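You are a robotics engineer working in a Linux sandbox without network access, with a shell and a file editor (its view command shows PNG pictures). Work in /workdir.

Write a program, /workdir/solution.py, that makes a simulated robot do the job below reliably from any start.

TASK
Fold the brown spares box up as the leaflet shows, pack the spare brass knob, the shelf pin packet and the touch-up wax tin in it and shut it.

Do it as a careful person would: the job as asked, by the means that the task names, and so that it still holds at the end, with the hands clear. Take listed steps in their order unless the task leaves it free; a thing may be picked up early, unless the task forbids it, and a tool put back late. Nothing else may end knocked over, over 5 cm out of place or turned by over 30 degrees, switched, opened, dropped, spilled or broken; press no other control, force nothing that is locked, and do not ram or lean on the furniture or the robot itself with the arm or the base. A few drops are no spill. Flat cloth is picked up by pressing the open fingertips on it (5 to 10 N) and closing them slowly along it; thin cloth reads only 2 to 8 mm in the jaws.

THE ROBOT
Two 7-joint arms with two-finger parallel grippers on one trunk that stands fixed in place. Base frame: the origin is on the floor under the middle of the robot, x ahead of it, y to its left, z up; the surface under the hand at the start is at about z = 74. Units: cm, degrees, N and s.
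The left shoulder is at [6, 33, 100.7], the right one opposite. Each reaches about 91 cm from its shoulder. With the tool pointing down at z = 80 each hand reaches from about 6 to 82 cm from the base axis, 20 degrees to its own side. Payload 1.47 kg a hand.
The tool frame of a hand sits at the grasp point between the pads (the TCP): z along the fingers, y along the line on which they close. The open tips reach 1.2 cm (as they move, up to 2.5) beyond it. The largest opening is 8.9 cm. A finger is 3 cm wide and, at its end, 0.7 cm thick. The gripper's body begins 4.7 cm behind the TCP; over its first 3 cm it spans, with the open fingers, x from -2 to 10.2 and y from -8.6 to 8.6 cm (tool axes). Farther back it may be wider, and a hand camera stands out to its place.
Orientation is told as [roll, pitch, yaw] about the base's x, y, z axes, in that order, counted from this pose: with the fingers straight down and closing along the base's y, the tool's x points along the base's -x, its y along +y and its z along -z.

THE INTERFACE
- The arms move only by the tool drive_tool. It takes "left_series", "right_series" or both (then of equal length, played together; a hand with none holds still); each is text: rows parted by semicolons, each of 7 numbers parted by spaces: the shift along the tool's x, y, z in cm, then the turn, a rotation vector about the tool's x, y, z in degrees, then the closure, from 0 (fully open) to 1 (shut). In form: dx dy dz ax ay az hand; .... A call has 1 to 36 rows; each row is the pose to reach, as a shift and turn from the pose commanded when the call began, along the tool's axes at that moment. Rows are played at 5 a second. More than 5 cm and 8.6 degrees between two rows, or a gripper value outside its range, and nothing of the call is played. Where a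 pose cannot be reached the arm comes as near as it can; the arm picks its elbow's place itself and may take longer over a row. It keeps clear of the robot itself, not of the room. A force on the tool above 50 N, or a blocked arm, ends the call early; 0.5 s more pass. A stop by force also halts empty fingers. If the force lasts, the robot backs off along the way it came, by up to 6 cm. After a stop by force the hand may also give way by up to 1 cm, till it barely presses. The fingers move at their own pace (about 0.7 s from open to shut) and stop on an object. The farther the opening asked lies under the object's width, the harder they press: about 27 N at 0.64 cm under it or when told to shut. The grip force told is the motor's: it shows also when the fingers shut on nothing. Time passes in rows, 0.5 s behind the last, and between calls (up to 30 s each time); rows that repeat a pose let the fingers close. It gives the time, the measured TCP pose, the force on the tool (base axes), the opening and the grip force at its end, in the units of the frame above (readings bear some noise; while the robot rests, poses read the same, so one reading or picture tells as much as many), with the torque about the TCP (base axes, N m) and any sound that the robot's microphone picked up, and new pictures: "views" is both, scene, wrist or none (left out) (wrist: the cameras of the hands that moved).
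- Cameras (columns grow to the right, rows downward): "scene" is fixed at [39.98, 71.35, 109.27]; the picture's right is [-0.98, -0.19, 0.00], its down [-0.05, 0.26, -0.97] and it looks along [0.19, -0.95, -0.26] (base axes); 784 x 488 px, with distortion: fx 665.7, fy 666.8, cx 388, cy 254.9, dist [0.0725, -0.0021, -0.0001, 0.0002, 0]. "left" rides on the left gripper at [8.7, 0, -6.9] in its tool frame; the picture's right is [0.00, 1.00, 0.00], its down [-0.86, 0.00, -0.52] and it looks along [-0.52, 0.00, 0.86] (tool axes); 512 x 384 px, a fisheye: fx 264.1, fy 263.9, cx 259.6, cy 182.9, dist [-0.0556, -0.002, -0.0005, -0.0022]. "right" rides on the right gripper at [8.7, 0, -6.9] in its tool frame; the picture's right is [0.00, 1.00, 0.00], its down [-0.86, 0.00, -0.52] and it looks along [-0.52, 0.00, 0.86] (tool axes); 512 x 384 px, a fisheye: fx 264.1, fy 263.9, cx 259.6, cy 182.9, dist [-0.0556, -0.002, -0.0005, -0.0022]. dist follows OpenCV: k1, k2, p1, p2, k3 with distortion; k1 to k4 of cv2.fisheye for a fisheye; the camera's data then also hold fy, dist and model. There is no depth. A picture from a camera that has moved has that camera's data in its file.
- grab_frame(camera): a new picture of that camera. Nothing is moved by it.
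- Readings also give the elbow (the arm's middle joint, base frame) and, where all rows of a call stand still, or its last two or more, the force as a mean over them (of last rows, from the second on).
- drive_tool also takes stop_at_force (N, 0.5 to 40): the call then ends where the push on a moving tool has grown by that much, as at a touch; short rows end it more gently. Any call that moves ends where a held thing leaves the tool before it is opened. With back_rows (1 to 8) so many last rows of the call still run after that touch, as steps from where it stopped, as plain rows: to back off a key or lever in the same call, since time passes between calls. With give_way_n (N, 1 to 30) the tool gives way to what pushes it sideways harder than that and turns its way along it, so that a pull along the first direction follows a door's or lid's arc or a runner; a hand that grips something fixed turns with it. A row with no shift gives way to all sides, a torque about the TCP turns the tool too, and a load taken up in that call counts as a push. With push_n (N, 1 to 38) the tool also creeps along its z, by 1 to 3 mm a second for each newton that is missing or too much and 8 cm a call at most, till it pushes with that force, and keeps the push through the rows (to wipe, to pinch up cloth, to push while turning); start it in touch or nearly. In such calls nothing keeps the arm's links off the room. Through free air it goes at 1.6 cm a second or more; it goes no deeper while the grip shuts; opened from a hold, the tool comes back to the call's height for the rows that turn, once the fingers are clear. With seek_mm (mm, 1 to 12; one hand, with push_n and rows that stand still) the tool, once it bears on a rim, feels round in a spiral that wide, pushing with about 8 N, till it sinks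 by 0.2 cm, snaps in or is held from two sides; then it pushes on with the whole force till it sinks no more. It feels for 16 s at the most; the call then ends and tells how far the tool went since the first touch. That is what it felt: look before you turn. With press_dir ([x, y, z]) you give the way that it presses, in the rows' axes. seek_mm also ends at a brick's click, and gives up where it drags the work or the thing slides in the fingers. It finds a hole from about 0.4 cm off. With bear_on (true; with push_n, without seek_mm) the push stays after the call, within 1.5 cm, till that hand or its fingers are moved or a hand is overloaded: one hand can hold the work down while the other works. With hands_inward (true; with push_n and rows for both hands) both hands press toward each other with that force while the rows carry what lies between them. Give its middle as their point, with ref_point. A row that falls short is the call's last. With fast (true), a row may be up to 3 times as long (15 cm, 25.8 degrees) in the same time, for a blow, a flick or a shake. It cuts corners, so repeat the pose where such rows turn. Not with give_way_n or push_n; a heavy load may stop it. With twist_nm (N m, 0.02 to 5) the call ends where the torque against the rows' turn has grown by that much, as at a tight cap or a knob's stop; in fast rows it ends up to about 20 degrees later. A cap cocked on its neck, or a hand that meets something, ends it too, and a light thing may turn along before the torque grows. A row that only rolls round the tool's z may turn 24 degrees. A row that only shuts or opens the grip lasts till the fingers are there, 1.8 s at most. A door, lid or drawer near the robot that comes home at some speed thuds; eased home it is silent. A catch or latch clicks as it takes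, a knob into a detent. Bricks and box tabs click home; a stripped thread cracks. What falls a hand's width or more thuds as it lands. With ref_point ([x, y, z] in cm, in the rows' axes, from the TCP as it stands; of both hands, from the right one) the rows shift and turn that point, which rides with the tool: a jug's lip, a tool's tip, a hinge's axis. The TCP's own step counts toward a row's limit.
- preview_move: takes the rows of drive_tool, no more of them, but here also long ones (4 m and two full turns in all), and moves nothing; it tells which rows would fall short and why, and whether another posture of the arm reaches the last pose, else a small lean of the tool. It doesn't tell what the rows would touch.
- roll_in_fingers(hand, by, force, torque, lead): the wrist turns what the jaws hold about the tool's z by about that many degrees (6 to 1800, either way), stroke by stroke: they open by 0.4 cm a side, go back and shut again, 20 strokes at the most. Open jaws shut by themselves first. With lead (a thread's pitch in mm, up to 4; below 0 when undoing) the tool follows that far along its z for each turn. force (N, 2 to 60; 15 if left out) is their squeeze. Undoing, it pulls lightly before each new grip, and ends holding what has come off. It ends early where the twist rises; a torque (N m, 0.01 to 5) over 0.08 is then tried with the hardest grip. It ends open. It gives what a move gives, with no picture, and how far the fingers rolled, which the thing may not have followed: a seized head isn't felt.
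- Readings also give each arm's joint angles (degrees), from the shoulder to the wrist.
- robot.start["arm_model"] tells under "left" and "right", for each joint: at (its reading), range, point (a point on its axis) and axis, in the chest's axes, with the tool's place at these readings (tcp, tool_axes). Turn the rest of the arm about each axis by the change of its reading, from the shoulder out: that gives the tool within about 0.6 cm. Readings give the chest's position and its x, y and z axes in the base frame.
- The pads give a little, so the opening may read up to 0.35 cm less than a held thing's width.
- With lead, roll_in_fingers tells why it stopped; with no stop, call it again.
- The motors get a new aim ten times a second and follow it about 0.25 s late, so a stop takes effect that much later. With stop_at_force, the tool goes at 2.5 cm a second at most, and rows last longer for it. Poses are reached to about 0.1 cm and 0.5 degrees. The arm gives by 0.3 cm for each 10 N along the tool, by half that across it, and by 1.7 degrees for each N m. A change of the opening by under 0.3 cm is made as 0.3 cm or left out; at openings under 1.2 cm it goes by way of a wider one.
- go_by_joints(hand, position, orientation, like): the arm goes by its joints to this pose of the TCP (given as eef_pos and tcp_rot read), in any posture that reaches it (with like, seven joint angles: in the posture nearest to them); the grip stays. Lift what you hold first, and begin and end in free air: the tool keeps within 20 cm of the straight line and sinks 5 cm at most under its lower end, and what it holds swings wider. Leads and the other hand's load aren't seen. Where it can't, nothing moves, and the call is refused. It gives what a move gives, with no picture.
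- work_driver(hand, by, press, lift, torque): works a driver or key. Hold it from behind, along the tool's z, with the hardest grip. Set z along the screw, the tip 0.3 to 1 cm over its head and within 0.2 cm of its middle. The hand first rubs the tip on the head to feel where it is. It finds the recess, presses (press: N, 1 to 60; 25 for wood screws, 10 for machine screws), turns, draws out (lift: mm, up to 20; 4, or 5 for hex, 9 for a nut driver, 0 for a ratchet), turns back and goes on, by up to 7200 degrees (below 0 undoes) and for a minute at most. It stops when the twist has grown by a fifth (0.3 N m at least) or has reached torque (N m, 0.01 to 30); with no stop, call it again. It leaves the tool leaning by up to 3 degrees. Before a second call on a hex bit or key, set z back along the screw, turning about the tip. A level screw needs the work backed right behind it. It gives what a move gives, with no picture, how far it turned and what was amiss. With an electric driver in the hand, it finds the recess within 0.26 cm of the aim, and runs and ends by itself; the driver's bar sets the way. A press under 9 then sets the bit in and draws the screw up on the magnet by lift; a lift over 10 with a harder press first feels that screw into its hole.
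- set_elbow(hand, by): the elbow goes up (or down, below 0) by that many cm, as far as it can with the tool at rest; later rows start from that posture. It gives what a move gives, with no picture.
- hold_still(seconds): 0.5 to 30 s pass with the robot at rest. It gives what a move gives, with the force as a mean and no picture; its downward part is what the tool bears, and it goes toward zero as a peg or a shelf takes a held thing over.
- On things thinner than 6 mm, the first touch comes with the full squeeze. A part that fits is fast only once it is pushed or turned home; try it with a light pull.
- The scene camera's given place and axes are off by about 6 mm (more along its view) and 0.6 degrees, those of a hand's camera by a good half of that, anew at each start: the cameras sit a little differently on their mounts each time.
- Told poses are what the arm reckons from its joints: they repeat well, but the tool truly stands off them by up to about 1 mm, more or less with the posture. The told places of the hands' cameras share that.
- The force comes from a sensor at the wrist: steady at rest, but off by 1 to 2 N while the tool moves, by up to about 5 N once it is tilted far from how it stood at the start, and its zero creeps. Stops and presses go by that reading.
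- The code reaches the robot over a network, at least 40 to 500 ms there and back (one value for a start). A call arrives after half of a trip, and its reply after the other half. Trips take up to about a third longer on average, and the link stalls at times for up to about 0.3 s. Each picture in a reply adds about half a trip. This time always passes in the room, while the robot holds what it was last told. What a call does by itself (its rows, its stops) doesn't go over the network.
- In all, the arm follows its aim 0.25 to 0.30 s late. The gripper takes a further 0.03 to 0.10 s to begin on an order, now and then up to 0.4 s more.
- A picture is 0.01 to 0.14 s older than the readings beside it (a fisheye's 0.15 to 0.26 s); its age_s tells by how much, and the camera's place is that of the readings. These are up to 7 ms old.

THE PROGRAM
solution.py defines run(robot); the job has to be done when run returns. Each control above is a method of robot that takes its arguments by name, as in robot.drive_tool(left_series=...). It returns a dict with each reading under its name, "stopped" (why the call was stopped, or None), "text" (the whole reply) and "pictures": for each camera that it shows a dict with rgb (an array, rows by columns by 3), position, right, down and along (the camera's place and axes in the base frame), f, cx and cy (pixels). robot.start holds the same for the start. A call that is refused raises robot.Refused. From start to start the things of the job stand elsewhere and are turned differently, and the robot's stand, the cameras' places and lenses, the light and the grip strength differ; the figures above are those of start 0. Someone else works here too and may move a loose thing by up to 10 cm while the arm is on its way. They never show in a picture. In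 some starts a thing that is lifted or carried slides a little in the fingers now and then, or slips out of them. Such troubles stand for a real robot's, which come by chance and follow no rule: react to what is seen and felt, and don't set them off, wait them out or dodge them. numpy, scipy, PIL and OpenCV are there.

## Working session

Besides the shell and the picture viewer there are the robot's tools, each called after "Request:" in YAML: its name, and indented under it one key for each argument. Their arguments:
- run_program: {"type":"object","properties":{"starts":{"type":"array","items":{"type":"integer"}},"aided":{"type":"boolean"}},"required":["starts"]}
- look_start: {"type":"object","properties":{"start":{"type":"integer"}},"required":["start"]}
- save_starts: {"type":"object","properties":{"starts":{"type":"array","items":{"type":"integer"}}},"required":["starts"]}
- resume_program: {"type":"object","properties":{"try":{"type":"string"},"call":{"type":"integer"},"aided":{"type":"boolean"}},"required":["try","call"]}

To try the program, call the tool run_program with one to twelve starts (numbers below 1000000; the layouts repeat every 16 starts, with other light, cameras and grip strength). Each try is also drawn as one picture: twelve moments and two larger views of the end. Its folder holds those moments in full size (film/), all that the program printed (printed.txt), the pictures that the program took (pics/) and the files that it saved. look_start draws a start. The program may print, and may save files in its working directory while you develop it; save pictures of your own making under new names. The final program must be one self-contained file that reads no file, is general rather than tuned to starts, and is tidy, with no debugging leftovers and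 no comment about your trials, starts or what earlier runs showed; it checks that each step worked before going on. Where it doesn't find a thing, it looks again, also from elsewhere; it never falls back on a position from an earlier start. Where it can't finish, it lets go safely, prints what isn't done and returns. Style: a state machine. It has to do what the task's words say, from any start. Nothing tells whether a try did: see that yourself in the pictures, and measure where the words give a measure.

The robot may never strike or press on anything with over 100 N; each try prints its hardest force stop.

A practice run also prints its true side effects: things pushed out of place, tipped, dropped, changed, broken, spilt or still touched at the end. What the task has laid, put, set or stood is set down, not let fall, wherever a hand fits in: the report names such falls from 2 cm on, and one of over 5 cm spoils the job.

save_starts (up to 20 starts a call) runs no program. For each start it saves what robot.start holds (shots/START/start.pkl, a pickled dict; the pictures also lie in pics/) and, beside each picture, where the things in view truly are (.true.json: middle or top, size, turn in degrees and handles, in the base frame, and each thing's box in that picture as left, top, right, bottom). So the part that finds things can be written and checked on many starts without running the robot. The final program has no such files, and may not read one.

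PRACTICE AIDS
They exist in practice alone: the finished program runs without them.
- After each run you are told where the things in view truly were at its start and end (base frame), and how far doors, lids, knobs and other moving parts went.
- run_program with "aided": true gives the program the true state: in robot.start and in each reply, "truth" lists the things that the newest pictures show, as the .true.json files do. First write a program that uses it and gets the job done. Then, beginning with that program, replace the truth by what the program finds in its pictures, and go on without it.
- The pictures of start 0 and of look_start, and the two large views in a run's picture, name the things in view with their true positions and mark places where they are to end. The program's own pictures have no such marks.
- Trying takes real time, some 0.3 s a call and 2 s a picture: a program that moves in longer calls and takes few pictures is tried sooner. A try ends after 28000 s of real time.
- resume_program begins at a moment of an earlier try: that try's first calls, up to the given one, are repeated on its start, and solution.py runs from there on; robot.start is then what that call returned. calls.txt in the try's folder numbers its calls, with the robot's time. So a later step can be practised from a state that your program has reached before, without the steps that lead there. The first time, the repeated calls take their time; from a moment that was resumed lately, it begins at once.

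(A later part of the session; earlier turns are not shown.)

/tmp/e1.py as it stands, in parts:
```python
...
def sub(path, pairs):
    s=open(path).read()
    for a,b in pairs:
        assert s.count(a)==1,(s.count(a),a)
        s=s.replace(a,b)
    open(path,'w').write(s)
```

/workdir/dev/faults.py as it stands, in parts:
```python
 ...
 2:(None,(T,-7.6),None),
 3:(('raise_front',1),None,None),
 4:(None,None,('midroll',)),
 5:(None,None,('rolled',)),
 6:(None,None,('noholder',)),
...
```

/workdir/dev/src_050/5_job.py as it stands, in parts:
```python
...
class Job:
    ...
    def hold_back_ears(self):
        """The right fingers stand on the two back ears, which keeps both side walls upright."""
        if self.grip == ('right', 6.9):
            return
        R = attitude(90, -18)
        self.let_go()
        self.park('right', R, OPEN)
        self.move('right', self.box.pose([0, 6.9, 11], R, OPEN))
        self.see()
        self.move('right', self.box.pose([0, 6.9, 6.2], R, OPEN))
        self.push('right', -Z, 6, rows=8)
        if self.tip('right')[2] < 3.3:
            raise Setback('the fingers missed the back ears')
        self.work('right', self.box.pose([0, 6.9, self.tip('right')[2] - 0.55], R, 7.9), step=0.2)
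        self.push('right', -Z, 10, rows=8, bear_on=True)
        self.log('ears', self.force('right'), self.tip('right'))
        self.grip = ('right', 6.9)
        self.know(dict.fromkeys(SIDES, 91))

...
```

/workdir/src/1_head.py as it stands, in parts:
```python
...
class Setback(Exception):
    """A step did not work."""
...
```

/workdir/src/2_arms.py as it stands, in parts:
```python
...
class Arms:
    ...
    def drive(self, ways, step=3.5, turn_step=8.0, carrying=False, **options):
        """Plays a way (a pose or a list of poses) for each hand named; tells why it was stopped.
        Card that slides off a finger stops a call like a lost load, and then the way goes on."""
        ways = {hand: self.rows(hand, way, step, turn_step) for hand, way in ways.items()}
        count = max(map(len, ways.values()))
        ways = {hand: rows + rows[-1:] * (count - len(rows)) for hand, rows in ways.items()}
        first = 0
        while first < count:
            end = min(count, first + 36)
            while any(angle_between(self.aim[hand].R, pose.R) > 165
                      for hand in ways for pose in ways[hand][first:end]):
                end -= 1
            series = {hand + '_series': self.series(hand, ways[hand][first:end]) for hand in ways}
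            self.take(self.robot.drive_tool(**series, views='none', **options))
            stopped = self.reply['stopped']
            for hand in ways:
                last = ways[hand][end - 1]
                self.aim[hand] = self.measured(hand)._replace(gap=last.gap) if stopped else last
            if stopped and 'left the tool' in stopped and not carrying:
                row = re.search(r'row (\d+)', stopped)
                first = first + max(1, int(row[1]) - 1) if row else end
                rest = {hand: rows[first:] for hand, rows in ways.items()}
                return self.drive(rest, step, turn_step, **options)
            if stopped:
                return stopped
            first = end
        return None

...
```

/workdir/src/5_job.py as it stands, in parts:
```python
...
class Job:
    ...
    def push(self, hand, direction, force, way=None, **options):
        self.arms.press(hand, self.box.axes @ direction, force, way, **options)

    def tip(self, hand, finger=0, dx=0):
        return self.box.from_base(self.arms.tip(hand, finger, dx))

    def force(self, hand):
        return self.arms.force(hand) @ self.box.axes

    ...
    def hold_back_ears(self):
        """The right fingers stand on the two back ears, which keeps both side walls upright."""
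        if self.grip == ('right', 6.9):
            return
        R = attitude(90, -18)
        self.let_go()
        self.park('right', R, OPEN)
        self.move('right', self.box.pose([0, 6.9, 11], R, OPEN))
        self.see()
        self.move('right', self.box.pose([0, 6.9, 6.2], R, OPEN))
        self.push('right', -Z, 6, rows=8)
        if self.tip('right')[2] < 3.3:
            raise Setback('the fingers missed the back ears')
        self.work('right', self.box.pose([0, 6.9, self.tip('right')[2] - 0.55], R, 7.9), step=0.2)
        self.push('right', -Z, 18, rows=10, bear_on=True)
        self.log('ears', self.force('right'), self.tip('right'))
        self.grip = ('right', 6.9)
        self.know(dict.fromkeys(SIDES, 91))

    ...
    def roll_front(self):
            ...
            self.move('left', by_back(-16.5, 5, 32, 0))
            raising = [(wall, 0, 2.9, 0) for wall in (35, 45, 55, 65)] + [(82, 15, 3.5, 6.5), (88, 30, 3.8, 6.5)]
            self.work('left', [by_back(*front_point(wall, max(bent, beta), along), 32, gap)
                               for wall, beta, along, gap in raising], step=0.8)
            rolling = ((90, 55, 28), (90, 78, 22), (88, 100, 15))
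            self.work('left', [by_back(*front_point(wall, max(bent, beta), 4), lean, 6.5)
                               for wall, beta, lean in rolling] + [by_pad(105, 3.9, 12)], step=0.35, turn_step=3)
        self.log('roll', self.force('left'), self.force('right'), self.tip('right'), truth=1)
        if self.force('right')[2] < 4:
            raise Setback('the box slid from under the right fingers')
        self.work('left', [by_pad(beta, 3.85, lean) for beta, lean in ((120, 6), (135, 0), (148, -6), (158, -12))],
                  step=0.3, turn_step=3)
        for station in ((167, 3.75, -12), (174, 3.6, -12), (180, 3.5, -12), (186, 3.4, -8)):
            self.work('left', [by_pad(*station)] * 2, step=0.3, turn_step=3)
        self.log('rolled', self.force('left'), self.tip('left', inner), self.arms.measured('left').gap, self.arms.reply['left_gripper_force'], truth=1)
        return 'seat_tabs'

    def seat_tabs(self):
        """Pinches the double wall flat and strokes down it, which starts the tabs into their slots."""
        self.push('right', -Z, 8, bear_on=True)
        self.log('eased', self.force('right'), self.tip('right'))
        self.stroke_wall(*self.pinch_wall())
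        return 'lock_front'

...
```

```bash
cd /workdir && for d in runs/050_* runs/051_*; do echo "#### $d"; grep -E '^(FAILED|== free|FAULT:)' $d/log.txt | cut -c1-150 | head -8; done; cat /tmp/e1.py; cat mk.py
```

```text
#### runs/050_start16
FAULT: muted
FAILED fold_sides the near side stands at 3 degrees | NS=21 FS=17 off=(-0.1 0.0 0.5)
FAILED start_sides a move was stopped: stopped in row 2 (right hand): the force on the tool passed its limit at 50 N (the readings are from after the 
== free_wall_top call 256 t 446.30 00:11:16
FAILED free_wall_top the inner wall did not come flat to the front wall | FW=25 WT=65 IW=15 NS=76 NFE=85 NBE=147 FS=79 FFE=85 FBE=142 off=(-0.1 4.4 -0
FAILED seat_tabs the inner wall did not come flat to the front wall | FW=37 WT=55 IW=20 NS=76 NFE=85 NBE=138 FS=78 FFE=85 FBE=140 off=(-0.0 3.6 -0.4)
== free_wall_top call 339 t 602.70 00:22:54
FAULT: dropped spare brass knob (0.18 -8.99 6.28)
#### runs/050_start17
FAULT: muted
FAILED fold_front_ears the far front ear stands at -0 degrees | NS=81 NFE=86 FS=81 off=(-0.1 -0.1 -0.2)
FAULT: dropped shelf pin packet (3.57 -7.03 6.48)
FAILED pack a move was stopped: the held thing left the tool | FW=89 WT=85 IW=94 BW=43 LF=48 NS=92 NFE=90 NBE=89 NW=52 FS=92 FFE=90 FBE=89 FWg=55 off=
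FAILED pack the fingers met something beside the shelf pin packet | FW=89 WT=85 IW=94 BW=43 LF=48 NS=92 NFE=90 NBE=89 NW=52 FS=92 FFE=90 FBE=89 FWg=55
FAILED pack the box was not found in the pictures | FW=89 WT=85 IW=94 BW=41 LF=48 NS=92 NFE=90 NBE=89 NW=52 FS=92 FFE=90 FBE=89 FWg=55 off=(6.7 -21.3 
FAILED pack the box was not found in the pictures | FW=89 WT=86 IW=94 BW=41 LF=48 NS=92 NFE=90 NBE=89 NW=52 FS=92 FFE=90 FBE=89 FWg=55 off=(6.7 -21.3 
FAILED pack the fingers met something beside the shelf pin packet | FW=89 WT=86 IW=94 BW=41 LF=48 NS=92 NFE=90 NBE=89 NW=52 FS=92 FFE=90 FBE=89 FWg=55
#### runs/050_start20
FAULT: muted
FAILED raise_back the back wall stands at -0 degrees | FW=89 WT=86 IW=94 NS=92 NFE=90 NBE=89 FS=92 FFE=90 FBE=89 off=(-0.1 0.0 -0.2)
FAULT: dropped shelf pin packet (3.54 -4.49 6.14)
FAILED pack a move was stopped: the held thing left the tool | FW=89 WT=86 IW=94 BW=42 LF=49 NS=92 NFE=90 NBE=89 NW=53 FS=92 FFE=90 FBE=89 FWg=53 off=
FAILED pack the fingers met something beside the shelf pin packet | FW=89 WT=86 IW=94 BW=42 LF=49 NS=92 NFE=90 NBE=89 NW=53 FS=92 FFE=90 FBE=89 FWg=53
FAILED pack the fingers met something beside the shelf pin packet | FW=89 WT=86 IW=94 BW=42 LF=49 NS=92 NFE=90 NBE=89 NW=53 FS=92 FFE=90 FBE=89 FWg=53
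FAILED pack the fingers met something beside the shelf pin packet | FW=89 WT=86 IW=94 BW=42 LF=49 NS=92 NFE=90 NBE=89 NW=53 FS=92 FFE=90 FBE=89 FWg=53
#### runs/050_start21
FAULT: muted
FAILED crease_wings the near wing stands at 4 degrees | FW=89 WT=86 IW=93 BW=43 NS=89 NFE=90 NBE=88 FS=92 FFE=90 FBE=90 FWg=53 off=(-0.2 -0.1 -0.5)
FAULT: dropped touch-up wax tin (-3.53 -3.56 6.00)
FAILED pack a move was stopped: the held thing left the tool | FW=89 WT=86 IW=93 BW=43 LF=49 NS=89 NFE=90 NBE=88 NW=53 FS=92 FFE=90 FBE=89 FWg=53 off=
FAILED pack the fingers met something beside the touch-up wax tin | FW=89 WT=86 IW=93 BW=43 LF=49 NS=89 NFE=90 NBE=88 NW=53 FS=92 FFE=90 FBE=89 FWg=53
FAILED pack the fingers met something beside the touch-up wax tin | FW=89 WT=86 IW=93 BW=43 LF=49 NS=89 NFE=90 NBE=88 NW=53 FS=92 FFE=90 FBE=89 FWg=53
FAILED pack the fingers met something beside the touch-up wax tin | FW=89 WT=86 IW=93 BW=43 LF=49 NS=89 NFE=90 NBE=88 NW=53 FS=92 FFE=90 FBE=89 FWg=53
#### runs/050_start22
FAULT: muted
FAILED crease_flap the lid flap stands at 3 degrees | FW=89 WT=84 IW=95 BW=43 NS=92 NFE=90 NBE=88 NW=52 FS=92 FFE=90 FBE=89 FWg=54 off=(0.0 -0.1 -0.1)
FAULT: dropped spare brass knob (-7.09 -26.62 2.83)
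FAILED pack a move was stopped: the held thing left the tool | FW=89 WT=84 IW=95 BW=43 LF=48 NS=91 NFE=90 NBE=88 NW=52 FS=92 FFE=90 FBE=89 FWg=54 off=
#### runs/050_start23
FAULT: dropped shelf pin packet (3.48 -9.02 6.19)
FAILED pack a move was stopped: the held thing left the tool | FW=89 WT=85 IW=94 BW=43 LF=48 NS=89 NFE=90 NBE=88 NW=52 FS=92 FFE=90 FBE=89 FWg=52 off=
FAULT: muted
FAILED close_wings the lid stands at 14 degrees | FW=89 WT=85 IW=94 BW=43 LF=48 NS=89 NFE=90 NBE=88 NW=52 FS=92 FFE=90 FBE=89 FWg=52 off=(0.0 -0.0 -0.
#### runs/050_start24
FAULT: dropped touch-up wax tin (-1.30 -18.88 2.76)
FAILED pack a move was stopped: the held thing left the tool | FW=89 WT=85 IW=94 BW=43 LF=48 NS=90 NFE=90 NBE=89 NW=52 FS=92 FFE=90 FBE=90 FWg=52 off=
FAULT: muted
FAILED tuck_flap the lid stands at 63 degrees | FW=89 WT=85 IW=94 BW=90 L=63 LF=48 NS=91 NFE=90 NBE=90 NW=90 FS=91 FFE=90 FBE=90 FWg=89 off=(0.1 0.1 0
#### runs/050_start25
FAULT: shifted [57.4 -9.2 186]
FAILED slide_blank the blank is not between the hands |  off=(-7.2 -3.2 0.0)
== free_wall_top call 217 t 396.90 00:05:29
FAILED free_wall_top the inner wall did not come flat to the front wall | FW=40 WT=12 NS=76 NFE=71 NBE=90 FS=76 FFE=70 FBE=89 off=(0.4 13.5 1.3)
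== free_wall_top call 266 t 508.70 00:14:16
FAILED free_wall_top the inner wall did not come flat to the front wall | FW=41 WT=13 NS=75 NFE=86 NBE=100 FS=80 FFE=85 FBE=102 off=(0.1 -0.6 0.2)
FAILED seat_tabs the inner wall did not come flat to the front wall | FW=40 WT=12 NS=76 NFE=70 NBE=90 FS=76 FFE=70 FBE=89 off=(-0.3 13.8 1.8)
FAILED seat_tabs the inner wall did not come flat to the front wall | FW=88 WT=97 IW=37 NS=90 NFE=90 NBE=113 FS=90 FFE=90 FBE=121 off=(0.4 0.6 -0.1)
#### runs/050_start26
FAULT: shifted [54.0 0.7 150]
FAILED slide_blank the blank is not between the hands |  off=(1.8 6.4 0.2)
FAULT: dropped shelf pin packet (3.50 0.37 6.10)
FAILED pack a move was stopped: the held thing left the tool | FW=89 WT=85 IW=94 BW=43 LF=48 NS=89 NFE=90 NBE=86 NW=52 FS=92 FFE=90 FBE=89 FWg=54 off=
FAILED tuck_flap the lid flap stands at 15 degrees | FW=90 WT=86 IW=94 BW=89 L=91 LF=88 NS=89 NFE=90 NBE=90 NW=88 FS=90 FFE=90 FBE=90 FWg=88 off=(0.1 
FAILED tuck_flap the lid flap stands at 48 degrees | FW=90 WT=87 IW=94 BW=89 L=91 LF=88 NS=89 NFE=90 NBE=90 NW=88 FS=90 FFE=90 FBE=90 FWg=88 off=(0.0 
#### runs/050_start27
FAULT: shifted [54.8 -24.5 216]
FAILED slide_blank the blank is not between the hands |  off=(-1.1 -4.6 -9.1)
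FAULT: dropped touch-up wax tin (-3.66 -6.15 6.14)
FAILED pack a move was stopped: the held thing left the tool | FW=89 WT=85 IW=94 BW=43 LF=48 NS=92 NFE=90 NBE=89 NW=53 FS=92 FFE=90 FBE=90 FWg=52 off=
FAILED pack the touch-up wax tin was not found | FW=89 WT=85 IW=94 BW=43 LF=48 NS=92 NFE=90 NBE=89 NW=53 FS=92 FFE=90 FBE=90 FWg=52 off=(0.0 0.0 0.0)
FAILED pack the touch-up wax tin was not found | FW=89 WT=85 IW=94 BW=43 LF=48 NS=92 NFE=90 NBE=89 NW=53 FS=92 FFE=90 FBE=90 FWg=52 off=(0.0 0.0 0.1)
FAILED pack the touch-up wax tin was not found | FW=89 WT=85 IW=94 BW=43 LF=48 NS=92 NFE=90 NBE=89 NW=53 FS=92 FFE=90 FBE=90 FWg=52 off=(0.0 -0.0 0.1)
FAILED pack the touch-up wax tin was not found | FW=89 WT=85 IW=94 BW=43 LF=48 NS=92 NFE=90 NBE=89 NW=53 FS=92 FFE=90 FBE=90 FWg=52 off=(0.0 0.0 -0.0)
#### runs/050_start34
FAULT: muted
FAILED fold_back_ears the near back ear stands at 0 degrees | NS=81 NFE=85 FS=81 FFE=86 off=(0.0 0.1 -0.0)
FAULT: dropped touch-up wax tin (-3.58 -7.19 6.10)
FAILED pack a move was stopped: the held thing left the tool | FW=89 WT=86 IW=93 BW=43 LF=49 NS=92 NFE=90 NBE=90 NW=53 FS=92 FFE=90 FBE=89 FWg=53 off=
FAILED pack the touch-up wax tin was not found | FW=89 WT=86 IW=93 BW=43 LF=49 NS=92 NFE=90 NBE=90 NW=53 FS=92 FFE=90 FBE=89 FWg=53 off=(-0.1 0.0 0.2)
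FAILED pack the touch-up wax tin was not found | FW=89 WT=86 IW=93 BW=43 LF=49 NS=92 NFE=90 NBE=90 NW=53 FS=92 FFE=90 FBE=89 FWg=53 off=(-0.0 0.0 0.3)
FAILED pack the touch-up wax tin was not found | FW=89 WT=86 IW=93 BW=43 LF=49 NS=92 NFE=90 NBE=90 NW=53 FS=92 FFE=90 FBE=89 FWg=53 off=(-0.0 0.0 0.3)
FAILED pack the touch-up wax tin was not found | FW=89 WT=86 IW=93 BW=43 LF=49 NS=92 NFE=90 NBE=90 NW=53 FS=92 FFE=90 FBE=89 FWg=53 off=(-0.0 0.1 0.3)
#### runs/050_start35
FAULT: muted
FAILED raise_front the front wall stands at 28 degrees | NS=81 NFE=87 NBE=90 FS=82 FFE=86 FBE=91 off=(-0.1 -0.1 -0.1)
FAILED raise_front the front wall stands at 27 degrees | NS=81 NFE=87 NBE=90 FS=82 FFE=86 FBE=91 off=(-0.0 -0.1 -0.0)
FAILED raise_front the front wall stands at 26 degrees | NS=81 NFE=87 NBE=89 FS=82 FFE=86 FBE=91 off=(-0.0 -0.1 -0.1)
FAILED raise_front the front wall stands at 26 degrees | NS=81 NFE=87 NBE=89 FS=82 FFE=86 FBE=91 off=(-0.1 -0.1 -0.1)
FAILED raise_front the front wall stands at 27 degrees | NS=81 NFE=87 NBE=89 FS=82 FFE=86 FBE=91 off=(-0.1 -0.1 -0.2)
#### runs/051_start50
#### runs/051_start51
FAULT: muted
FAILED raise_front the front wall stands at -0 degrees | NS=81 NFE=85 NBE=90 FS=81 FFE=85 FBE=89 off=(0.1 0.0 0.1)
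#### runs/051_start52
FAULT: let go
FAILED roll_front injected | FW=90 WT=71 IW=34 NS=92 NFE=90 NBE=95 FS=92 FFE=90 FBE=96 off=(-0.0 0.4 -0.2)
#### runs/051_start53
FAILED roll_front the box slid from under the right fingers | FW=91 WT=85 IW=13 NS=89 NFE=97 NBE=120 FS=89 FFE=96 FBE=119 off=(-0.1 0.9 0.4)
#### runs/051_start54
FAULT: weak holder
FAILED roll_front the box slid from under the right fingers | FW=57 WT=16 IW=2 NS=79 NFE=87 NBE=89 FS=79 FFE=86 FBE=89 off=(-0.0 9.4 -0.4)
FAILED lock_front the front wall stands at 59 degrees | FW=62 WT=20 IW=2 NS=78 NFE=87 NBE=132 FS=80 FFE=86 FBE=113 off=(-0.1 -0.1 0.3)
#### runs/051_start57
#### runs/051_start59
#### runs/051_start60
#### runs/051_start62
#### runs/051_start64
#### runs/051_start73
#### runs/051_start80
FAILED roll_front the box slid from under the right fingers | FW=91 WT=58 IW=37 NS=84 NFE=97 NBE=131 FS=84 FFE=97 FBE=137 off=(0.2 2.3 -0.1)
import re
def sub(path, pairs):
    s=open(path).read()
    for a,b in pairs:
        assert s.count(a)==1,(s.count(a),a)
        s=s.replace(a,b)
    open(path,'w').write(s)
import sys,re
src=''.join(open('/workdir/src/'+f).read() for f in ('1_head.py','2_arms.py','3_box.py','4a_fit.py','4b_eyes.py','5_job.py'))
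if sys.argv[1:]==['final']:
    src=re.sub(r'(?m)^ *self\.log\(.*\n','',src)
else:
    src+=open('/workdir/dev/hooks.py').read()
    for f in sys.argv[1:]: src+='\n'+open('/workdir/dev/'+f).read()
compile(src,'solution.py','exec')
open('/workdir/solution.py','w').write(src); print(len(src.splitlines()),'lines')
```

```bash
cd /workdir && python - <<'E'
import sys; sys.path.insert(0,'/tmp')
from e1 import sub
sub('src/5_job.py',[("self.push('right', -Z, 18, rows=10, bear_on=True)","self.push('right', -Z, 10, rows=8, bear_on=True)"),
("if self.force('right')[2] < 4:\n            raise Setback('the box slid","if self.force('right')[2] < 2:\n            raise Setback('the box slid"),
("""        self.push('right', -Z, 8, bear_on=True)
        self.log('eased', self.force('right'), self.tip('right'))
""",""),])
sub('src/2_arms.py',[("return self.drive(rest, step, turn_step, **options)","return self.drive(rest, step=step, turn_step=turn_step, **options)")])
E
diff dev/src_050/2_arms.py src/2_arms.py; cat dev/dry.py | head -80; cat dev/hooks.py
```

```text
90c90,92
<             elif stopped:
---
>                 rest = {hand: rows[first:] for hand, rows in ways.items()}
>                 return self.drive(rest, step=step, turn_step=turn_step, **options)
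>             if stopped:
92,93c94
<             else:
<                 first = end
---
>             first = end
exec(open('/workdir/dev/vis.py').read())
STATE=['']
def spheres(p,R,gap):
    L=[(0,s*(gap/2+0.4),z,r) for s in(-1,1) for z,r in((0,1.4),(-2.5,1.7))]+[(0,s*(gap/2*0.6+3.6),-5.5,2.1) for s in(-1,1)]+[(0,s*2,-9,4.2) for s in (-1,1)]+[(0,0,z,4.8) for z in(-13,-17,-21,-25)]+[(8.7,0,-7.5,2.4),(6,0,-11,2),(9.5,0,-10.5,2)]
    L=np.array(L,float); return p+L[:,:3]@R.T,L[:,3]
class Fake:
    Refused=RuntimeError
    def __init__(s,st,T):
        s.st=st; s.P={'left':Pose(np.array([43,17,100.]),TOOL_DOWN,OPEN),'right':Pose(np.array([43,-17,100.]),TOOL_DOWN,OPEN)}; s.stat={}; s.held=None
        s.things={n:Frame(*T[n]['centre'][:2],T[n]['yaw']) for n in SPARES}; s.start=s.rep(); s.calls=0; s.rows=0; s.trace=[]
    def rep(s,text=''):
        r={'stopped':None,'text':text}
        for h,(p,R,g) in s.P.items():
            f=np.zeros(3)
            if STATE[0]=="slide_blank" and p[2]<77: f=JOB[0].box.axes@Y*(-7 if h=="left" else 7)
            if STATE[0]=="start_sides" and p[2]<81 and abs(JOB[0].box.from_base(p)[0])<14.6: f=JOB[0].box.axes@X*(1 if h=='left' else -1)*np.interp((p+R[:,2]*tip_length(g))[2]-74.22,[.67,1.49,2.48],[26,19,12])
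            if STATE[0]=="start_sides": p=p+max(0,74.22-(p+R[:,2]*tip_length(g))[2])*Z
            if STATE[0]=='roll_front' and h=='right' and p[2]<82 and JOB[0].grip==('right',6.9): f=18*Z
            if STATE[0]=='pack' and h=='left':
                if g<0.6 and not s.held and p[2]<80: s.held=min(s.things,key=lambda n:np.linalg.norm(s.things[n].origin-p))
                if g>0.6: s.held=None
                if s.held: g=SPARES[s.held].width; s.things[s.held]=Frame(*(p+R[:,2]*tip_length(g))[:2],s.things[s.held].yaw)
            if STATE[0] in('seat_tabs','free_wall_top') and h=='left': g=max(g,0.96)
            r.update({h+'_eef_pos':p,h+'_tcp_rot':Rotation.from_matrix(R@TOOL_DOWN).as_euler('xyz',degrees=True),h+'_finger_gap':g,h+'_ft_force':f,h+'_gripper_force':20})
        return r
    def check(s):
        st=s.stat.setdefault(STATE[0],dict(clear=99,lo=[99,99],hi=[0,0],low=99,far=0,rows=0)); st['rows']+=1
        (a,ra),(b,rb)=[spheres(*s.P[h]) for h in HANDS]
        D=(np.linalg.norm(a[:,None]-b[None],axis=-1)-ra[:,None]-rb[None]); d=D.min()
        if d<st['clear']: st['clear']=d; st['at']=s.calls; i,k=np.unravel_index(D.argmin(),D.shape); st['pair']=(int(i),int(k),JOB[0].box.from_base(a[i]).round().tolist(),JOB[0].box.from_base(b[k]).round().tolist()) if JOB[0].box else None
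        st['low']=min(st['low'],(a[4:,2]-ra[4:]).min()-74,(b[4:,2]-rb[4:]).min()-74)
        for i,h in enumerate(HANDS):
            w=wrist_reach(h,*s.P[h][:2]); st['lo'][i]=min(st['lo'][i],w); st['hi'][i]=max(st['hi'][i],w)
        s.trace.append((STATE[0],dict(s.P),JOB[0].box))
    def drive_tool(s,left_series=None,right_series=None,**kw):
        s.calls+=1; P0=dict(s.P); S={h:np.array([r.split() for r in t.split(';')],float) for h,t in(('left',left_series),('right',right_series)) if t}
        for i in range(len(next(iter(S.values())))):
            s.rows+=1
            for h,rows in S.items():
                r=rows[i]; p=P0[h].p+P0[h].R@r[:3]; R=P0[h].R@Rotation.from_rotvec(r[3:6],degrees=True).as_matrix()
                assert np.linalg.norm(p-s.P[h].p)<5 and angle_between(R,s.P[h].R)<8.6,(STATE,h,angle_between(R,s.P[h].R))
                s.P[h]=Pose(p,R,np.interp(r[6],[0,.25,.5,.75,.9,1],[OPEN,6.69,4.4,2.21,.8,0]))
            s.check()
        return s.rep('click, click' if STATE[0]=='lock_front' and 'free_wall_top' in s.stat else '')
    def go_by_joints(s,**k): return s.rep()
    def hold_still(s,**k): return s.rep()
    def grab_frame(s,camera): return s.st
Real=Eyes
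class Eyes(Real):
    def view(s,h): return Real.view(s,h) if STATE[0]=='survey' else None
    def find_box(s,pics,box,guesses,panels=(),*k,**kw):
        if STATE[0]=='survey': b=s.robot.T['brown spares box']; box=Frame(*b['centre'][:2],b['yaw']%360)
        return box,guesses[0]
    def calibrate(s,v,b): return b
    def find_spares(s,p,handled=()):
        if p: Real.find_spares(s,p)
        s.spares.update(s.robot.things); return dict(s.robot.things)
exec(open('/workdir/src/5_job.py').read())
def _log(self,*a,**k):
    if a[0]=='==': STATE[0]=a[1]
    if a[0]=='FAILED': print('   ',*a)
    if a[0]=='pick': self.robot.picks.append('%s h%.0f n%d r%.1f'%(a[1].split()[-1],a[3][0],a[3][1],a[3][3]))
Job.log=_log
JOB=[None]
def dry(k,verbose=True):
    STATE[0]=''; st,T=shot(k); T.update({n:t for n,t in EXTRA.get(k,{}).items() if n not in T})
    r=Fake(st,T); r.T=T; r.picks=[]; j=JOB[0]=Job(r); j.run()
    if verbose:
        for k,v in r.stat.items(): print('%-16s rows %d clear %.1f (call %d) low %.1f reach L %.0f-%.0f R %.0f-%.0f'%(k,v['rows'],v['clear'],v['at'],v['low'],v['lo'][0],v['hi'][0],v['lo'][1],v['hi'][1]),v['pair'] if v['clear']<5 else '')
        print(r.calls,'calls',r.rows,'rows')
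    return r,j
EXTRA={}
if __name__=='__main__':
    for k in map(int,sys.argv[1:]):
        try: r,j=dry(k,len(sys.argv)==2)
        except KeyError as e: print(k,'missing',e); continue
        S=r.stat; w=j.work_place
        print(k,'edge',j.eyes.table_edge,'work (%.0f %.0f %.0f)'%(w.x,w.y,w.yaw),' '.join('%s%s:%s=%.0f'%(f,'LR'[i],n,S[n][f][i]) for f in('lo','hi') for i in(0,1) for n in S if not 22<S[n][f][i]<62.5),r.picks)


# ---- development hooks: logging only
import json, time, traceback
np.set_printoptions(precision=2, suppress=True, linewidth=200)
LOG=open('log.txt','w')
TN={'right side':'near side','left side':'far side','right front ear':'near front ear','left front ear':'far front ear','right back ear':'near back ear','left back ear':'far back ear','right lid wing':'near wing','left lid wing':'far wing'}
AB=lambda n:''.join(w[0] for w in n.split()).upper() if n!='far wing' else 'FWg'
class Truth:
    def __init__(s): s.T={}; s.fold={}; s.box=None; s.tilt=0
    def take(s,r):
        new={t['name']:t for t in r.get('truth',[]) or []}; s.T.update(new)
        for n,t in new.items():
            if 'now' in t: k=n.replace('brown spares box ',''); s.fold[TN.get(k,k)]=t['now']
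        if 'brown spares box' in new:
            b=new['brown spares box']; c=np.array(b['centre'][:2]); yaw=b['yaw']%360
            ref={'right side':(8.15,0),'left side':(-8.15,0),'front wall':(0,-7.17),'back wall':(0,7.16)}
            P=[((0,0),c)]+[(v,np.array(new['brown spares box '+k]['pivot'][:2])) for k,v in ref.items() if 'brown spares box '+k in new]
            a=np.array([p[0] for p in P],float); w=np.array([p[1] for p in P])
            if len(P)>=3:
                a0,w0=a-a.mean(0),w-w.mean(0); y=np.degrees(np.arctan2((a0[:,0]*w0[:,1]-a0[:,1]*w0[:,0]).sum(),(a0*w0).sum()))%360
                yaw=float(np.clip(y,yaw-0.5,yaw+0.5)); c=w.mean(0)-turn(Z,yaw)[:2,:2]@a.mean(0)
            s.box=Frame(c[0],c[1],yaw); s.tilt=b['tilt']
    def text(s,job):
        if not s.box: return ''
        e=[*job.box.from_base(s.box.origin)[:2],wrap(s.box.yaw-job.box.yaw)] if job.box else [0,0,0]
        return '| '+' '.join('%s=%d'%(AB(k),round(s.fold[k])) for k in PANELS if abs(s.fold.get(k,0))>=1.5)+' off=(%.1f %.1f %.1f)'%tuple(e)+(' tilt %s'%s.tilt)*bool(s.tilt)
TR=Truth()
def _fmt(v):
    if isinstance(v,Frame): return '[%.1f %.1f %.0f]'%(v.x,v.y,v.yaw)
    if isinstance(v,dict): return '{'+', '.join('%s:%s'%(k.split()[-1],_fmt(x)) for k,x in v.items())+'}'
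    if isinstance(v,(np.ndarray,tuple)): return '('+' '.join(map(_fmt,v))+')'
    return '%.2f'%v if isinstance(v,(float,np.floating)) else str(v)
def _out(*a): print(*map(_fmt,a),file=LOG,flush=True)
def _log(self,*a,truth=0):
    r=self.robot
    if a[0]=='==':
        _out('   q',*[x for h in HANDS for x in (h[0],r.lo[h].round().astype(int),r.hi[h].round().astype(int))]) if r.n else None
        for h in HANDS: r.lo[h][:]=999; r.hi[h][:]=-999
        STATE[0]=a[1]; return _out(*a,'call',r.n,'t',r.clock,time.strftime('%H:%M:%S'))
    if a[0]=='see':
        return _out('  see',r.n,self.box,'q%.2f'%LAST['q'],'n%d'%LAST['n'],' '.join('%s%s=%d'%(AB(n),'*'*(n in a[1]),self.fold[n]) for n in PANELS if n in a[1] or abs(self.fold[n]-TR.fold.get(n,self.fold[n]))>5),TR.text(self))
    if a[0]=='FAILED': print('FAILED',*a[1:],'call',r.n); truth=1
    if a[0] in('found','pick') and a[1] in TR.T: a=(*a,'| true',np.array(TR.T[a[1]]['centre']),TR.T[a[1]]['yaw'])
    t=''
    if truth and TR.box: r.grab_frame(camera='scene'); t=TR.text(self)
    _out(*a,t)
Job.log=_log
STATE=['']; LAST={'q':0,'n':0}; SEES=[]
_fit,_find=fit,Eyes.find_box
def fit(*a,**k):
    r=_fit(*a,**k); LAST['n']+=1; LAST['q']=max(LAST['q'],r[2]); return r
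def _find_box(self,pictures,box,guesses,panels=(),*k,**kw):
    LAST.update(q=0,n=0); fold=guesses[0]
    SEES.append(dict(call=self.robot.n,state=STATE[0],hands=[p.hand for p in pictures],prior=[box.x,box.y,box.yaw],prior_fold={n:float(v) for n,v in fold.items()},panels=list(panels),guesses=[{n:float(v) for n,v in g.items()} for g in guesses],calls=[p.call for p in pictures],mounts={h:list(map(float,m)) for h,m in self.mounts.items()},box=TR.box and [TR.box.x,TR.box.y,TR.box.yaw],fold=dict(TR.fold)))
    json.dump(SEES,open('see.json','w'))
    try: return _find(self,pictures,box,guesses,panels,*k,**kw)
    except Setback: _out('  NOT SEEN',self.robot.n,LAST['q']); raise
Eyes.find_box=_find_box
_view=Eyes.view
def _v(self,hand):
    p=_view(self,hand); p.call=self.robot.n; return p
Eyes.view=_v
class Spy:
    def __init__(s,r): s._r=r; s.n=0; s.clock=0; s.start=r.start; s.Refused=r.Refused; s.lo={h:np.full(7,999.) for h in HANDS}; s.hi={h:np.full(7,-999.) for h in HANDS}; TR.take(r.start)
    def __getattr__(s,k):
        f=getattr(s._r,k)
        def g(**kw):
            r=f(**kw); s.n+=1; TR.take(r)
            ex=[l for l in r['text'].split('\n') if l.strip() and not l.startswith(('left_','right_','chest','clock','taken','stops so far','left joints','right joints'))]
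            if ex and k!="grab_frame": _out("   >>",s.n,k,[e[:130] for e in ex])
            for h in HANDS:
                if h+'_joint angles' in r: q=np.array(r[h+'_joint angles']); s.lo[h]=np.minimum(s.lo[h],q); s.hi[h]=np.maximum(s.hi[h],q)
            s.clock=r.get('clock',s.clock)
            return r
        return g
def run(robot):
    job=Job(Spy(robot))
    try: job.run()
    except Exception: traceback.print_exc(file=LOG); LOG.flush(); raise
    job.log('end',job.robot.n,job.robot.clock,truth=1)
```

```bash
cd /workdir && python - <<'E'
import sys; sys.path.insert(0,'/tmp')
from e1 import sub
sub('dev/faults.py',[(" 3:(('raise_front',1),None,None),\n 4:(None,None,('midroll',)),\n","")])
E
python dev/dry.py 3 2>&1 | tail -22; python mk.py faults.py
```

```text
The box is folded, packed and shut.
survey           rows 4 clear 19.8 (call 1) low 29.4 reach L 39-40 R 39-41 
slide_blank      rows 49 clear 22.5 (call 8) low 5.9 reach L 35-41 R 36-42 
calibrate        rows 86 clear 9.0 (call 17) low 15.2 reach L 32-56 R 40-52 
start_sides      rows 56 clear 12.4 (call 32) low 3.6 reach L 32-36 R 48-58 
fold_sides       rows 166 clear 3.3 (call 44) low 4.8 reach L 35-53 R 40-46 (12, 12, [8.0, 2.0, 12.0], [8.0, 10.0, 12.0])
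fold_front_ears  rows 99 clear 5.9 (call 59) low 4.8 reach L 29-53 R 40-40 
fold_back_ears   rows 145 clear 7.3 (call 84) low 4.6 reach L 39-41 R 27-54 
raise_front      rows 156 clear 5.4 (call 106) low 4.7 reach L 36-43 R 41-43 
roll_front       rows 106 clear 4.3 (call 123) low 5.6 reach L 37-52 R 41-43 (9, 8, [-0.0, -2.0, 21.0], [-0.0, 11.0, 20.0])
seat_tabs        rows 16 clear 6.3 (call 128) low 7.0 reach L 48-50 R 41-41 
lock_front       rows 96 clear 6.7 (call 132) low 9.2 reach L 45-50 R 41-43 
free_wall_top    rows 54 clear 5.5 (call 137) low 7.0 reach L 48-50 R 41-42 
raise_back       rows 125 clear 2.4 (call 174) low 4.8 reach L 45-46 R 34-48 (12, 2, [-0.0, 3.0, 14.0], [-2.0, 8.0, 17.0])
crease_wings     rows 164 clear 6.6 (call 180) low 6.0 reach L 45-45 R 23-60 
crease_flap      rows 88 clear 1.4 (call 191) low 6.0 reach L 39-46 R 35-47 (14, 6, [-0.0, 2.0, 17.0], [3.0, 8.0, 20.0])
pack             rows 258 clear 11.6 (call 218) low 6.0 reach L 39-57 R 47-47 
close_wings      rows 130 clear 7.2 (call 238) low 4.0 reach L 30-43 R 47-59 
tuck_flap        rows 112 clear 4.5 (call 257) low 5.3 reach L 38-50 R 40-52 (12, 7, [0.0, 3.0, 15.0], [2.0, 14.0, 13.0])
264 calls 1910 rows
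3 edge 43.0 work (52 -6 184)  ['knob h320 n0 r1.2', 'packet h39 n0 r2.0', 'tin h300 n0 r0.9']
1814 lines
```

Request:
run_program:
  starts: [81,82,85,86,87,88,90,91,92,93,95,96]
  aided: true

```text
start 81: the program ran to its end; ended at 731 s after 361 calls; force stops 0; side effects: none; picture: runs/052_start81/film.png
truly, at the start (base frame, cm): brown spares box middle [45.5, -24.7, 74.1], turned -162.0 degrees; spare brass knob middle [49.7, 21.9, 75.8], turned -147.0 degrees; brown spares box inside top [45.6, -24.8, 74.3], turned -162.0 degrees; shelf pin packet middle [54.0, 15.3, 75.3], turned -141.0 degrees; touch-up wax tin middle [58.2, 8.8, 75.3], turned -147.0 degrees; brown spares box front wall middle [42.6, -15.5, 74.1], turned to -0.0 degrees (shut 90.0, open 0.0); brown spares box wall top middle [41.8, -12.9, 74.1], turned to -0.0 degrees (shut 90.0, open 0.0); brown spares box right front ear middle [32.5, -18.6, 74.1], turned to -0.0 degrees (shut 90.0, open 0.0); brown spares box inner wall middle [41.0, -10.4, 74.1], turned to 0.0 degrees (shut 90.0, open 0.0); brown spares box right side middle [35.5, -27.9, 74.1], turned to -0.0 degrees (shut 90.0, open 0.0); brown spares box left front ear middle [52.6, -12.2, 74.1], turned to -0.0 degrees (shut 90.0, open 0.0); brown spares box left side middle [55.6, -21.4, 74.1], turned to -0.0 degrees (shut 90.0, open 0.0); brown spares box back wall middle [48.5, -33.8, 74.1], turned to -0.0 degrees (shut 90.0, open 0.0); spares dish middle [54.0, 15.3, 74.7], turned -147.0 degrees; brown spares box right back ear middle [38.4, -37.0, 74.1], turned to 0.0 degrees (shut 90.0, open 0.0); brown spares box left back ear middle [58.5, -30.5, 74.1], turned to 0.0 degrees (shut 90.0,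 open 0.0)
truly, at the end (base frame, cm): brown spares box middle [46.5, -14.3, 74.1], turned -178.0 degrees; brown spares box inside top [46.6, -14.4, 74.3], turned -178.0 degrees; brown spares box wall top middle [46.3, -7.4, 79.0], turned to 83.7 degrees (shut 90.0, open 0.0); brown spares box front wall middle [46.3, -7.1, 76.6], turned to 89.4 degrees (shut 90.0, open 0.0); brown spares box inner wall middle [46.3, -7.8, 76.7], turned to 95.5 degrees (shut 90.0, open 0.0); brown spares box lid flap middle [46.3, -8.2, 77.0], turned to 88.5 degrees (shut 90.0, open 0.0); spares dish middle [54.0, 15.3, 74.7], turned -147.0 degrees; brown spares box lid middle [46.6, -14.9, 79.0], turned to 91.3 degrees (shut 90.0, open 0.0); brown spares box right lid wing middle [38.8, -14.9, 77.2], turned to 87.8 degrees (shut 90.0, open 0.0); brown spares box left side middle [54.7, -14.0, 76.6], turned to 90.0 degrees (shut 90.0, open 0.0); brown spares box right side middle [38.4, -14.6, 76.6], turned to 90.0 degrees (shut 90.0, open 0.0); brown spares box back wall middle [46.8, -21.5, 76.6], turned to 88.6 degrees (shut 90.0, open 0.0); brown spares box right back ear middle [41.3, -21.3, 76.5], turned to 89.7 degrees (shut 90.0, open 0.0); spares box leaflet middle [78.0, -19.2, 87.3], turned -91.0 degrees
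truly, parts that move: brown spares box front wall turns from 90 (shut) to 0 (open) degrees: -0 at the start, -0 to 93.1 on the way, 89.4 at the end; brown spares box wall top turns from 90 (shut) to 0 (open) degrees: -0 at the start, -0 to 98.4 on the way, 83.7 at the end; brown spares box right front ear turns from 90 (shut) to 0 (open) degrees: -0 at the start, -12 to 146.4 on the way, 89.6 at the end; brown spares box inner wall turns from 90 (shut) to 0 (open) degrees: 0 at the start, 0 to 103.9 on the way, 95.5 at the end; brown spares box right side turns from 90 (shut) to 0 (open) degrees: -0 at the start, -0 to 142.2 on the way, 90 at the end; brown spares box left front ear turns from 90 (shut) to 0 (open) degrees: -0 at the start, -10.9 to 145.7 on the way, 89.6 at the end; brown spares box left side turns from 90 (shut) to 0 (open) degrees: -0 at the start, -0 to 141.7 on the way, 90 at the end; brown spares box back wall turns from 90 (shut) to 0 (open) degrees: -0 at the start, -0.7 to 90.5 on the way, 88.6 at the end
The box is folded, packed and shut.

start 82: the program ran to its end; ended at 1348 s after 647 calls; force stops 0; side effects: none; picture: runs/052_start82/film.png
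truly, at the start (base frame, cm): brown spares box middle [63.5, -9.5, 74.1], turned 149.0 degrees; spare brass knob middle [59.1, 26.1, 75.8], turned -73.0 degrees; brown spares box inside top [63.4, -9.6, 74.3], turned 149.0 degrees; shelf pin packet middle [66.5, 28.4, 75.3], turned -67.0 degrees; touch-up wax tin middle [74.0, 30.7, 75.3], turned -73.0 degrees; brown spares box right back ear middle [49.6, -12.3, 74.1], turned to 0.0 degrees (shut 90.0, open 0.0); brown spares box right side middle [54.4, -4.1, 74.1], turned to -0.0 degrees (shut 90.0, open 0.0); brown spares box right lid wing middle [45.6, -20.9, 74.1], turned to 0.0 degrees (shut 90.0, open 0.0); brown spares box right front ear middle [59.4, 4.3, 74.1], turned to -0.0 degrees (shut 90.0, open 0.0); brown spares box back wall middle [58.6, -17.7, 74.1], turned to -0.0 degrees (shut 90.0, open 0.0); spares dish middle [66.5, 28.4, 74.7], turned -73.0 degrees; brown spares box lid middle [54.0, -25.5, 74.1], turned to 0.0 degrees (shut 90.0, open 0.0); brown spares box front wall middle [68.4, -1.2, 74.1], turned to -0.0 degrees (shut 90.0, open 0.0); brown spares box lid flap middle [49.6, -32.9, 74.1], turned to 0.0 degrees (shut 90.0, open 0.0)
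truly, at the end (base frame, cm): brown spares box middle [48.7, -2.3, 74.1], turned -177.0 degrees; brown spares box inside top [48.7, -2.5, 74.3], turned -177.0 degrees; brown spares box wall top middle [48.3, 4.5, 79.0], turned to 81.6 degrees (shut 90.0, open 0.0); brown spares box front wall middle [48.3, 4.9, 76.6], turned to 89.5 degrees (shut 90.0, open 0.0); brown spares box inner wall middle [48.3, 4.2, 76.7], turned to 98.5 degrees (shut 90.0, open 0.0); brown spares box lid flap middle [48.4, 3.8, 77.0], turned to 87.0 degrees (shut 90.0, open 0.0); brown spares box lid middle [48.7, -3.0, 79.0], turned to 91.6 degrees (shut 90.0, open 0.0); brown spares box left lid wing middle [56.4, -2.3, 77.2], turned to 87.8 degrees (shut 90.0, open 0.0); brown spares box right lid wing middle [40.9, -3.0, 77.2], turned to 87.8 degrees (shut 90.0, open 0.0); brown spares box left side middle [56.8, -1.9, 76.6], turned to 89.8 degrees (shut 90.0, open 0.0); brown spares box right side middle [40.5, -2.7, 76.6], turned to 90.1 degrees (shut 90.0, open 0.0); spares dish middle [66.6, 28.4, 74.7], turned -73.0 degrees; brown spares box back wall middle [49.0, -9.5, 76.6], turned to 88.1 degrees (shut 90.0, open 0.0)
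truly, parts that move: brown spares box right back ear turns from 90 (shut) to 0 (open) degrees: 0 at the start, -10.5 to 154.1 on the way, 90.1 at the end; brown spares box right side turns from 90 (shut) to 0 (open) degrees: -0 at the start, -0 to 141.3 on the way, 90.1 at the end; brown spares box right lid wing turns from 90 (shut) to 0 (open) degrees: 0 at the start, 0 to 104.4 on the way, 87.8 at the end; brown spares box right front ear turns from 90 (shut) to 0 (open) degrees: -0 at the start, -10.2 to 146.1 on the way, 89.6 at the end; brown spares box back wall turns from 90 (shut) to 0 (open) degrees: -0 at the start, -0.4 to 90.5 on the way, 88.1 at the end; brown spares box lid turns from 90 (shut) to 0 (open) degrees: 0 at the start, -0.2 to 91.6 on the way, 91.6 at the end; brown spares box front wall turns from 90 (shut) to 0 (open) degrees: -0 at the start, -0 to 92.8 on the way, 89.5 at the end; brown spares box lid flap turns from 90 (shut) to 0 (open) degrees: 0 at the start, 0 to 116.9 on the way, 87 at the end
FAILED free_wall_top the front wall stands at 57 degrees call 199
FAILED lock_front the front wall stands at 55 degrees call 238
FAILED free_wall_top the inner wall did not come flat to the front wall call 290
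FAILED lock_front the front wall stands at 53 degrees call 329
FAILED free_wall_top the front wall stands at 57 degrees call 375
FAILED pack a move was stopped: the held thing left the tool call 550
The box is folded, packed and shut.

start 85: the program ran to its end; ended at 875 s after 490 calls; force stops 0; side effects: none; picture: runs/052_start85/film.png
truly, at the start (base frame, cm): brown spares box middle [53.1, 1.3, 74.1], turned -151.0 degrees; spare brass knob middle [58.5, 37.2, 75.8], turned -162.0 degrees; brown spares box inside top [53.2, 1.2, 74.3], turned -151.0 degrees; shelf pin packet middle [60.9, 29.7, 75.3], turned -156.0 degrees; touch-up wax tin middle [63.3, 22.3, 75.3], turned -162.0 degrees; brown spares box right side middle [43.9, -3.8, 74.1], turned to -0.0 degrees (shut 90.0, open 0.0); brown spares box right front ear middle [39.2, 4.8, 74.1], turned to -0.0 degrees (shut 90.0, open 0.0); brown spares box right back ear middle [48.5, -12.1, 74.1], turned to 0.0 degrees (shut 90.0, open 0.0); brown spares box front wall middle [48.5, 9.7, 74.1], turned to -0.0 degrees (shut 90.0, open 0.0); brown spares box back wall middle [57.8, -7.1, 74.1], turned to -0.0 degrees (shut 90.0, open 0.0); brown spares box wall top middle [47.2, 12.1, 74.1], turned to -0.0 degrees (shut 90.0, open 0.0); brown spares box inner wall middle [45.9, 14.5, 74.1], turned to 0.0 degrees (shut 90.0, open 0.0); brown spares box left side middle [62.4, 6.4, 74.1], turned to -0.0 degrees (shut 90.0, open 0.0); brown spares box right lid wing middle [53.9, -19.8, 74.1], turned to 0.0 degrees (shut 90.0, open 0.0); brown spares box lid middle [62.1, -15.0, 74.1], turned to 0.0 degrees (shut 90.0, open 0.0); brown spares box left front ear middle [57.7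, 14.9, 74.1], turned to -0.0 degrees (shut 90.0, open 0.0)
truly, at the end (base frame, cm): brown spares box middle [50.4, -2.9, 74.1], turned -173.0 degrees; brown spares box inside top [50.4, -3.1, 74.3], turned -173.0 degrees; brown spares box wall top middle [49.6, 3.9, 79.0], turned to 86.0 degrees (shut 90.0, open 0.0); brown spares box front wall middle [49.5, 4.2, 76.6], turned to 89.5 degrees (shut 90.0, open 0.0); brown spares box inner wall middle [49.6, 3.6, 76.6], turned to 94.4 degrees (shut 90.0, open 0.0); brown spares box lid flap middle [49.7, 3.2, 77.0], turned to 86.8 degrees (shut 90.0, open 0.0); brown spares box lid middle [50.5, -3.5, 78.9], turned to 91.7 degrees (shut 90.0, open 0.0); spares dish middle [61.5, 30.1, 74.7], turned -160.0 degrees; brown spares box left lid wing middle [58.2, -2.3, 77.1], turned to 87.8 degrees (shut 90.0, open 0.0); brown spares box right lid wing middle [42.7, -4.2, 77.1], turned to 87.8 degrees (shut 90.0, open 0.0); brown spares box left side middle [58.5, -1.9, 76.6], turned to 89.9 degrees (shut 90.0, open 0.0); brown spares box right side middle [42.3, -3.9, 76.6], turned to 90.0 degrees (shut 90.0, open 0.0); brown spares box back wall middle [51.3, -10.1, 76.6], turned to 88.3 degrees (shut 90.0, open 0.0); spares box leaflet middle [85.0, -10.4, 87.3], turned -84.0 degrees
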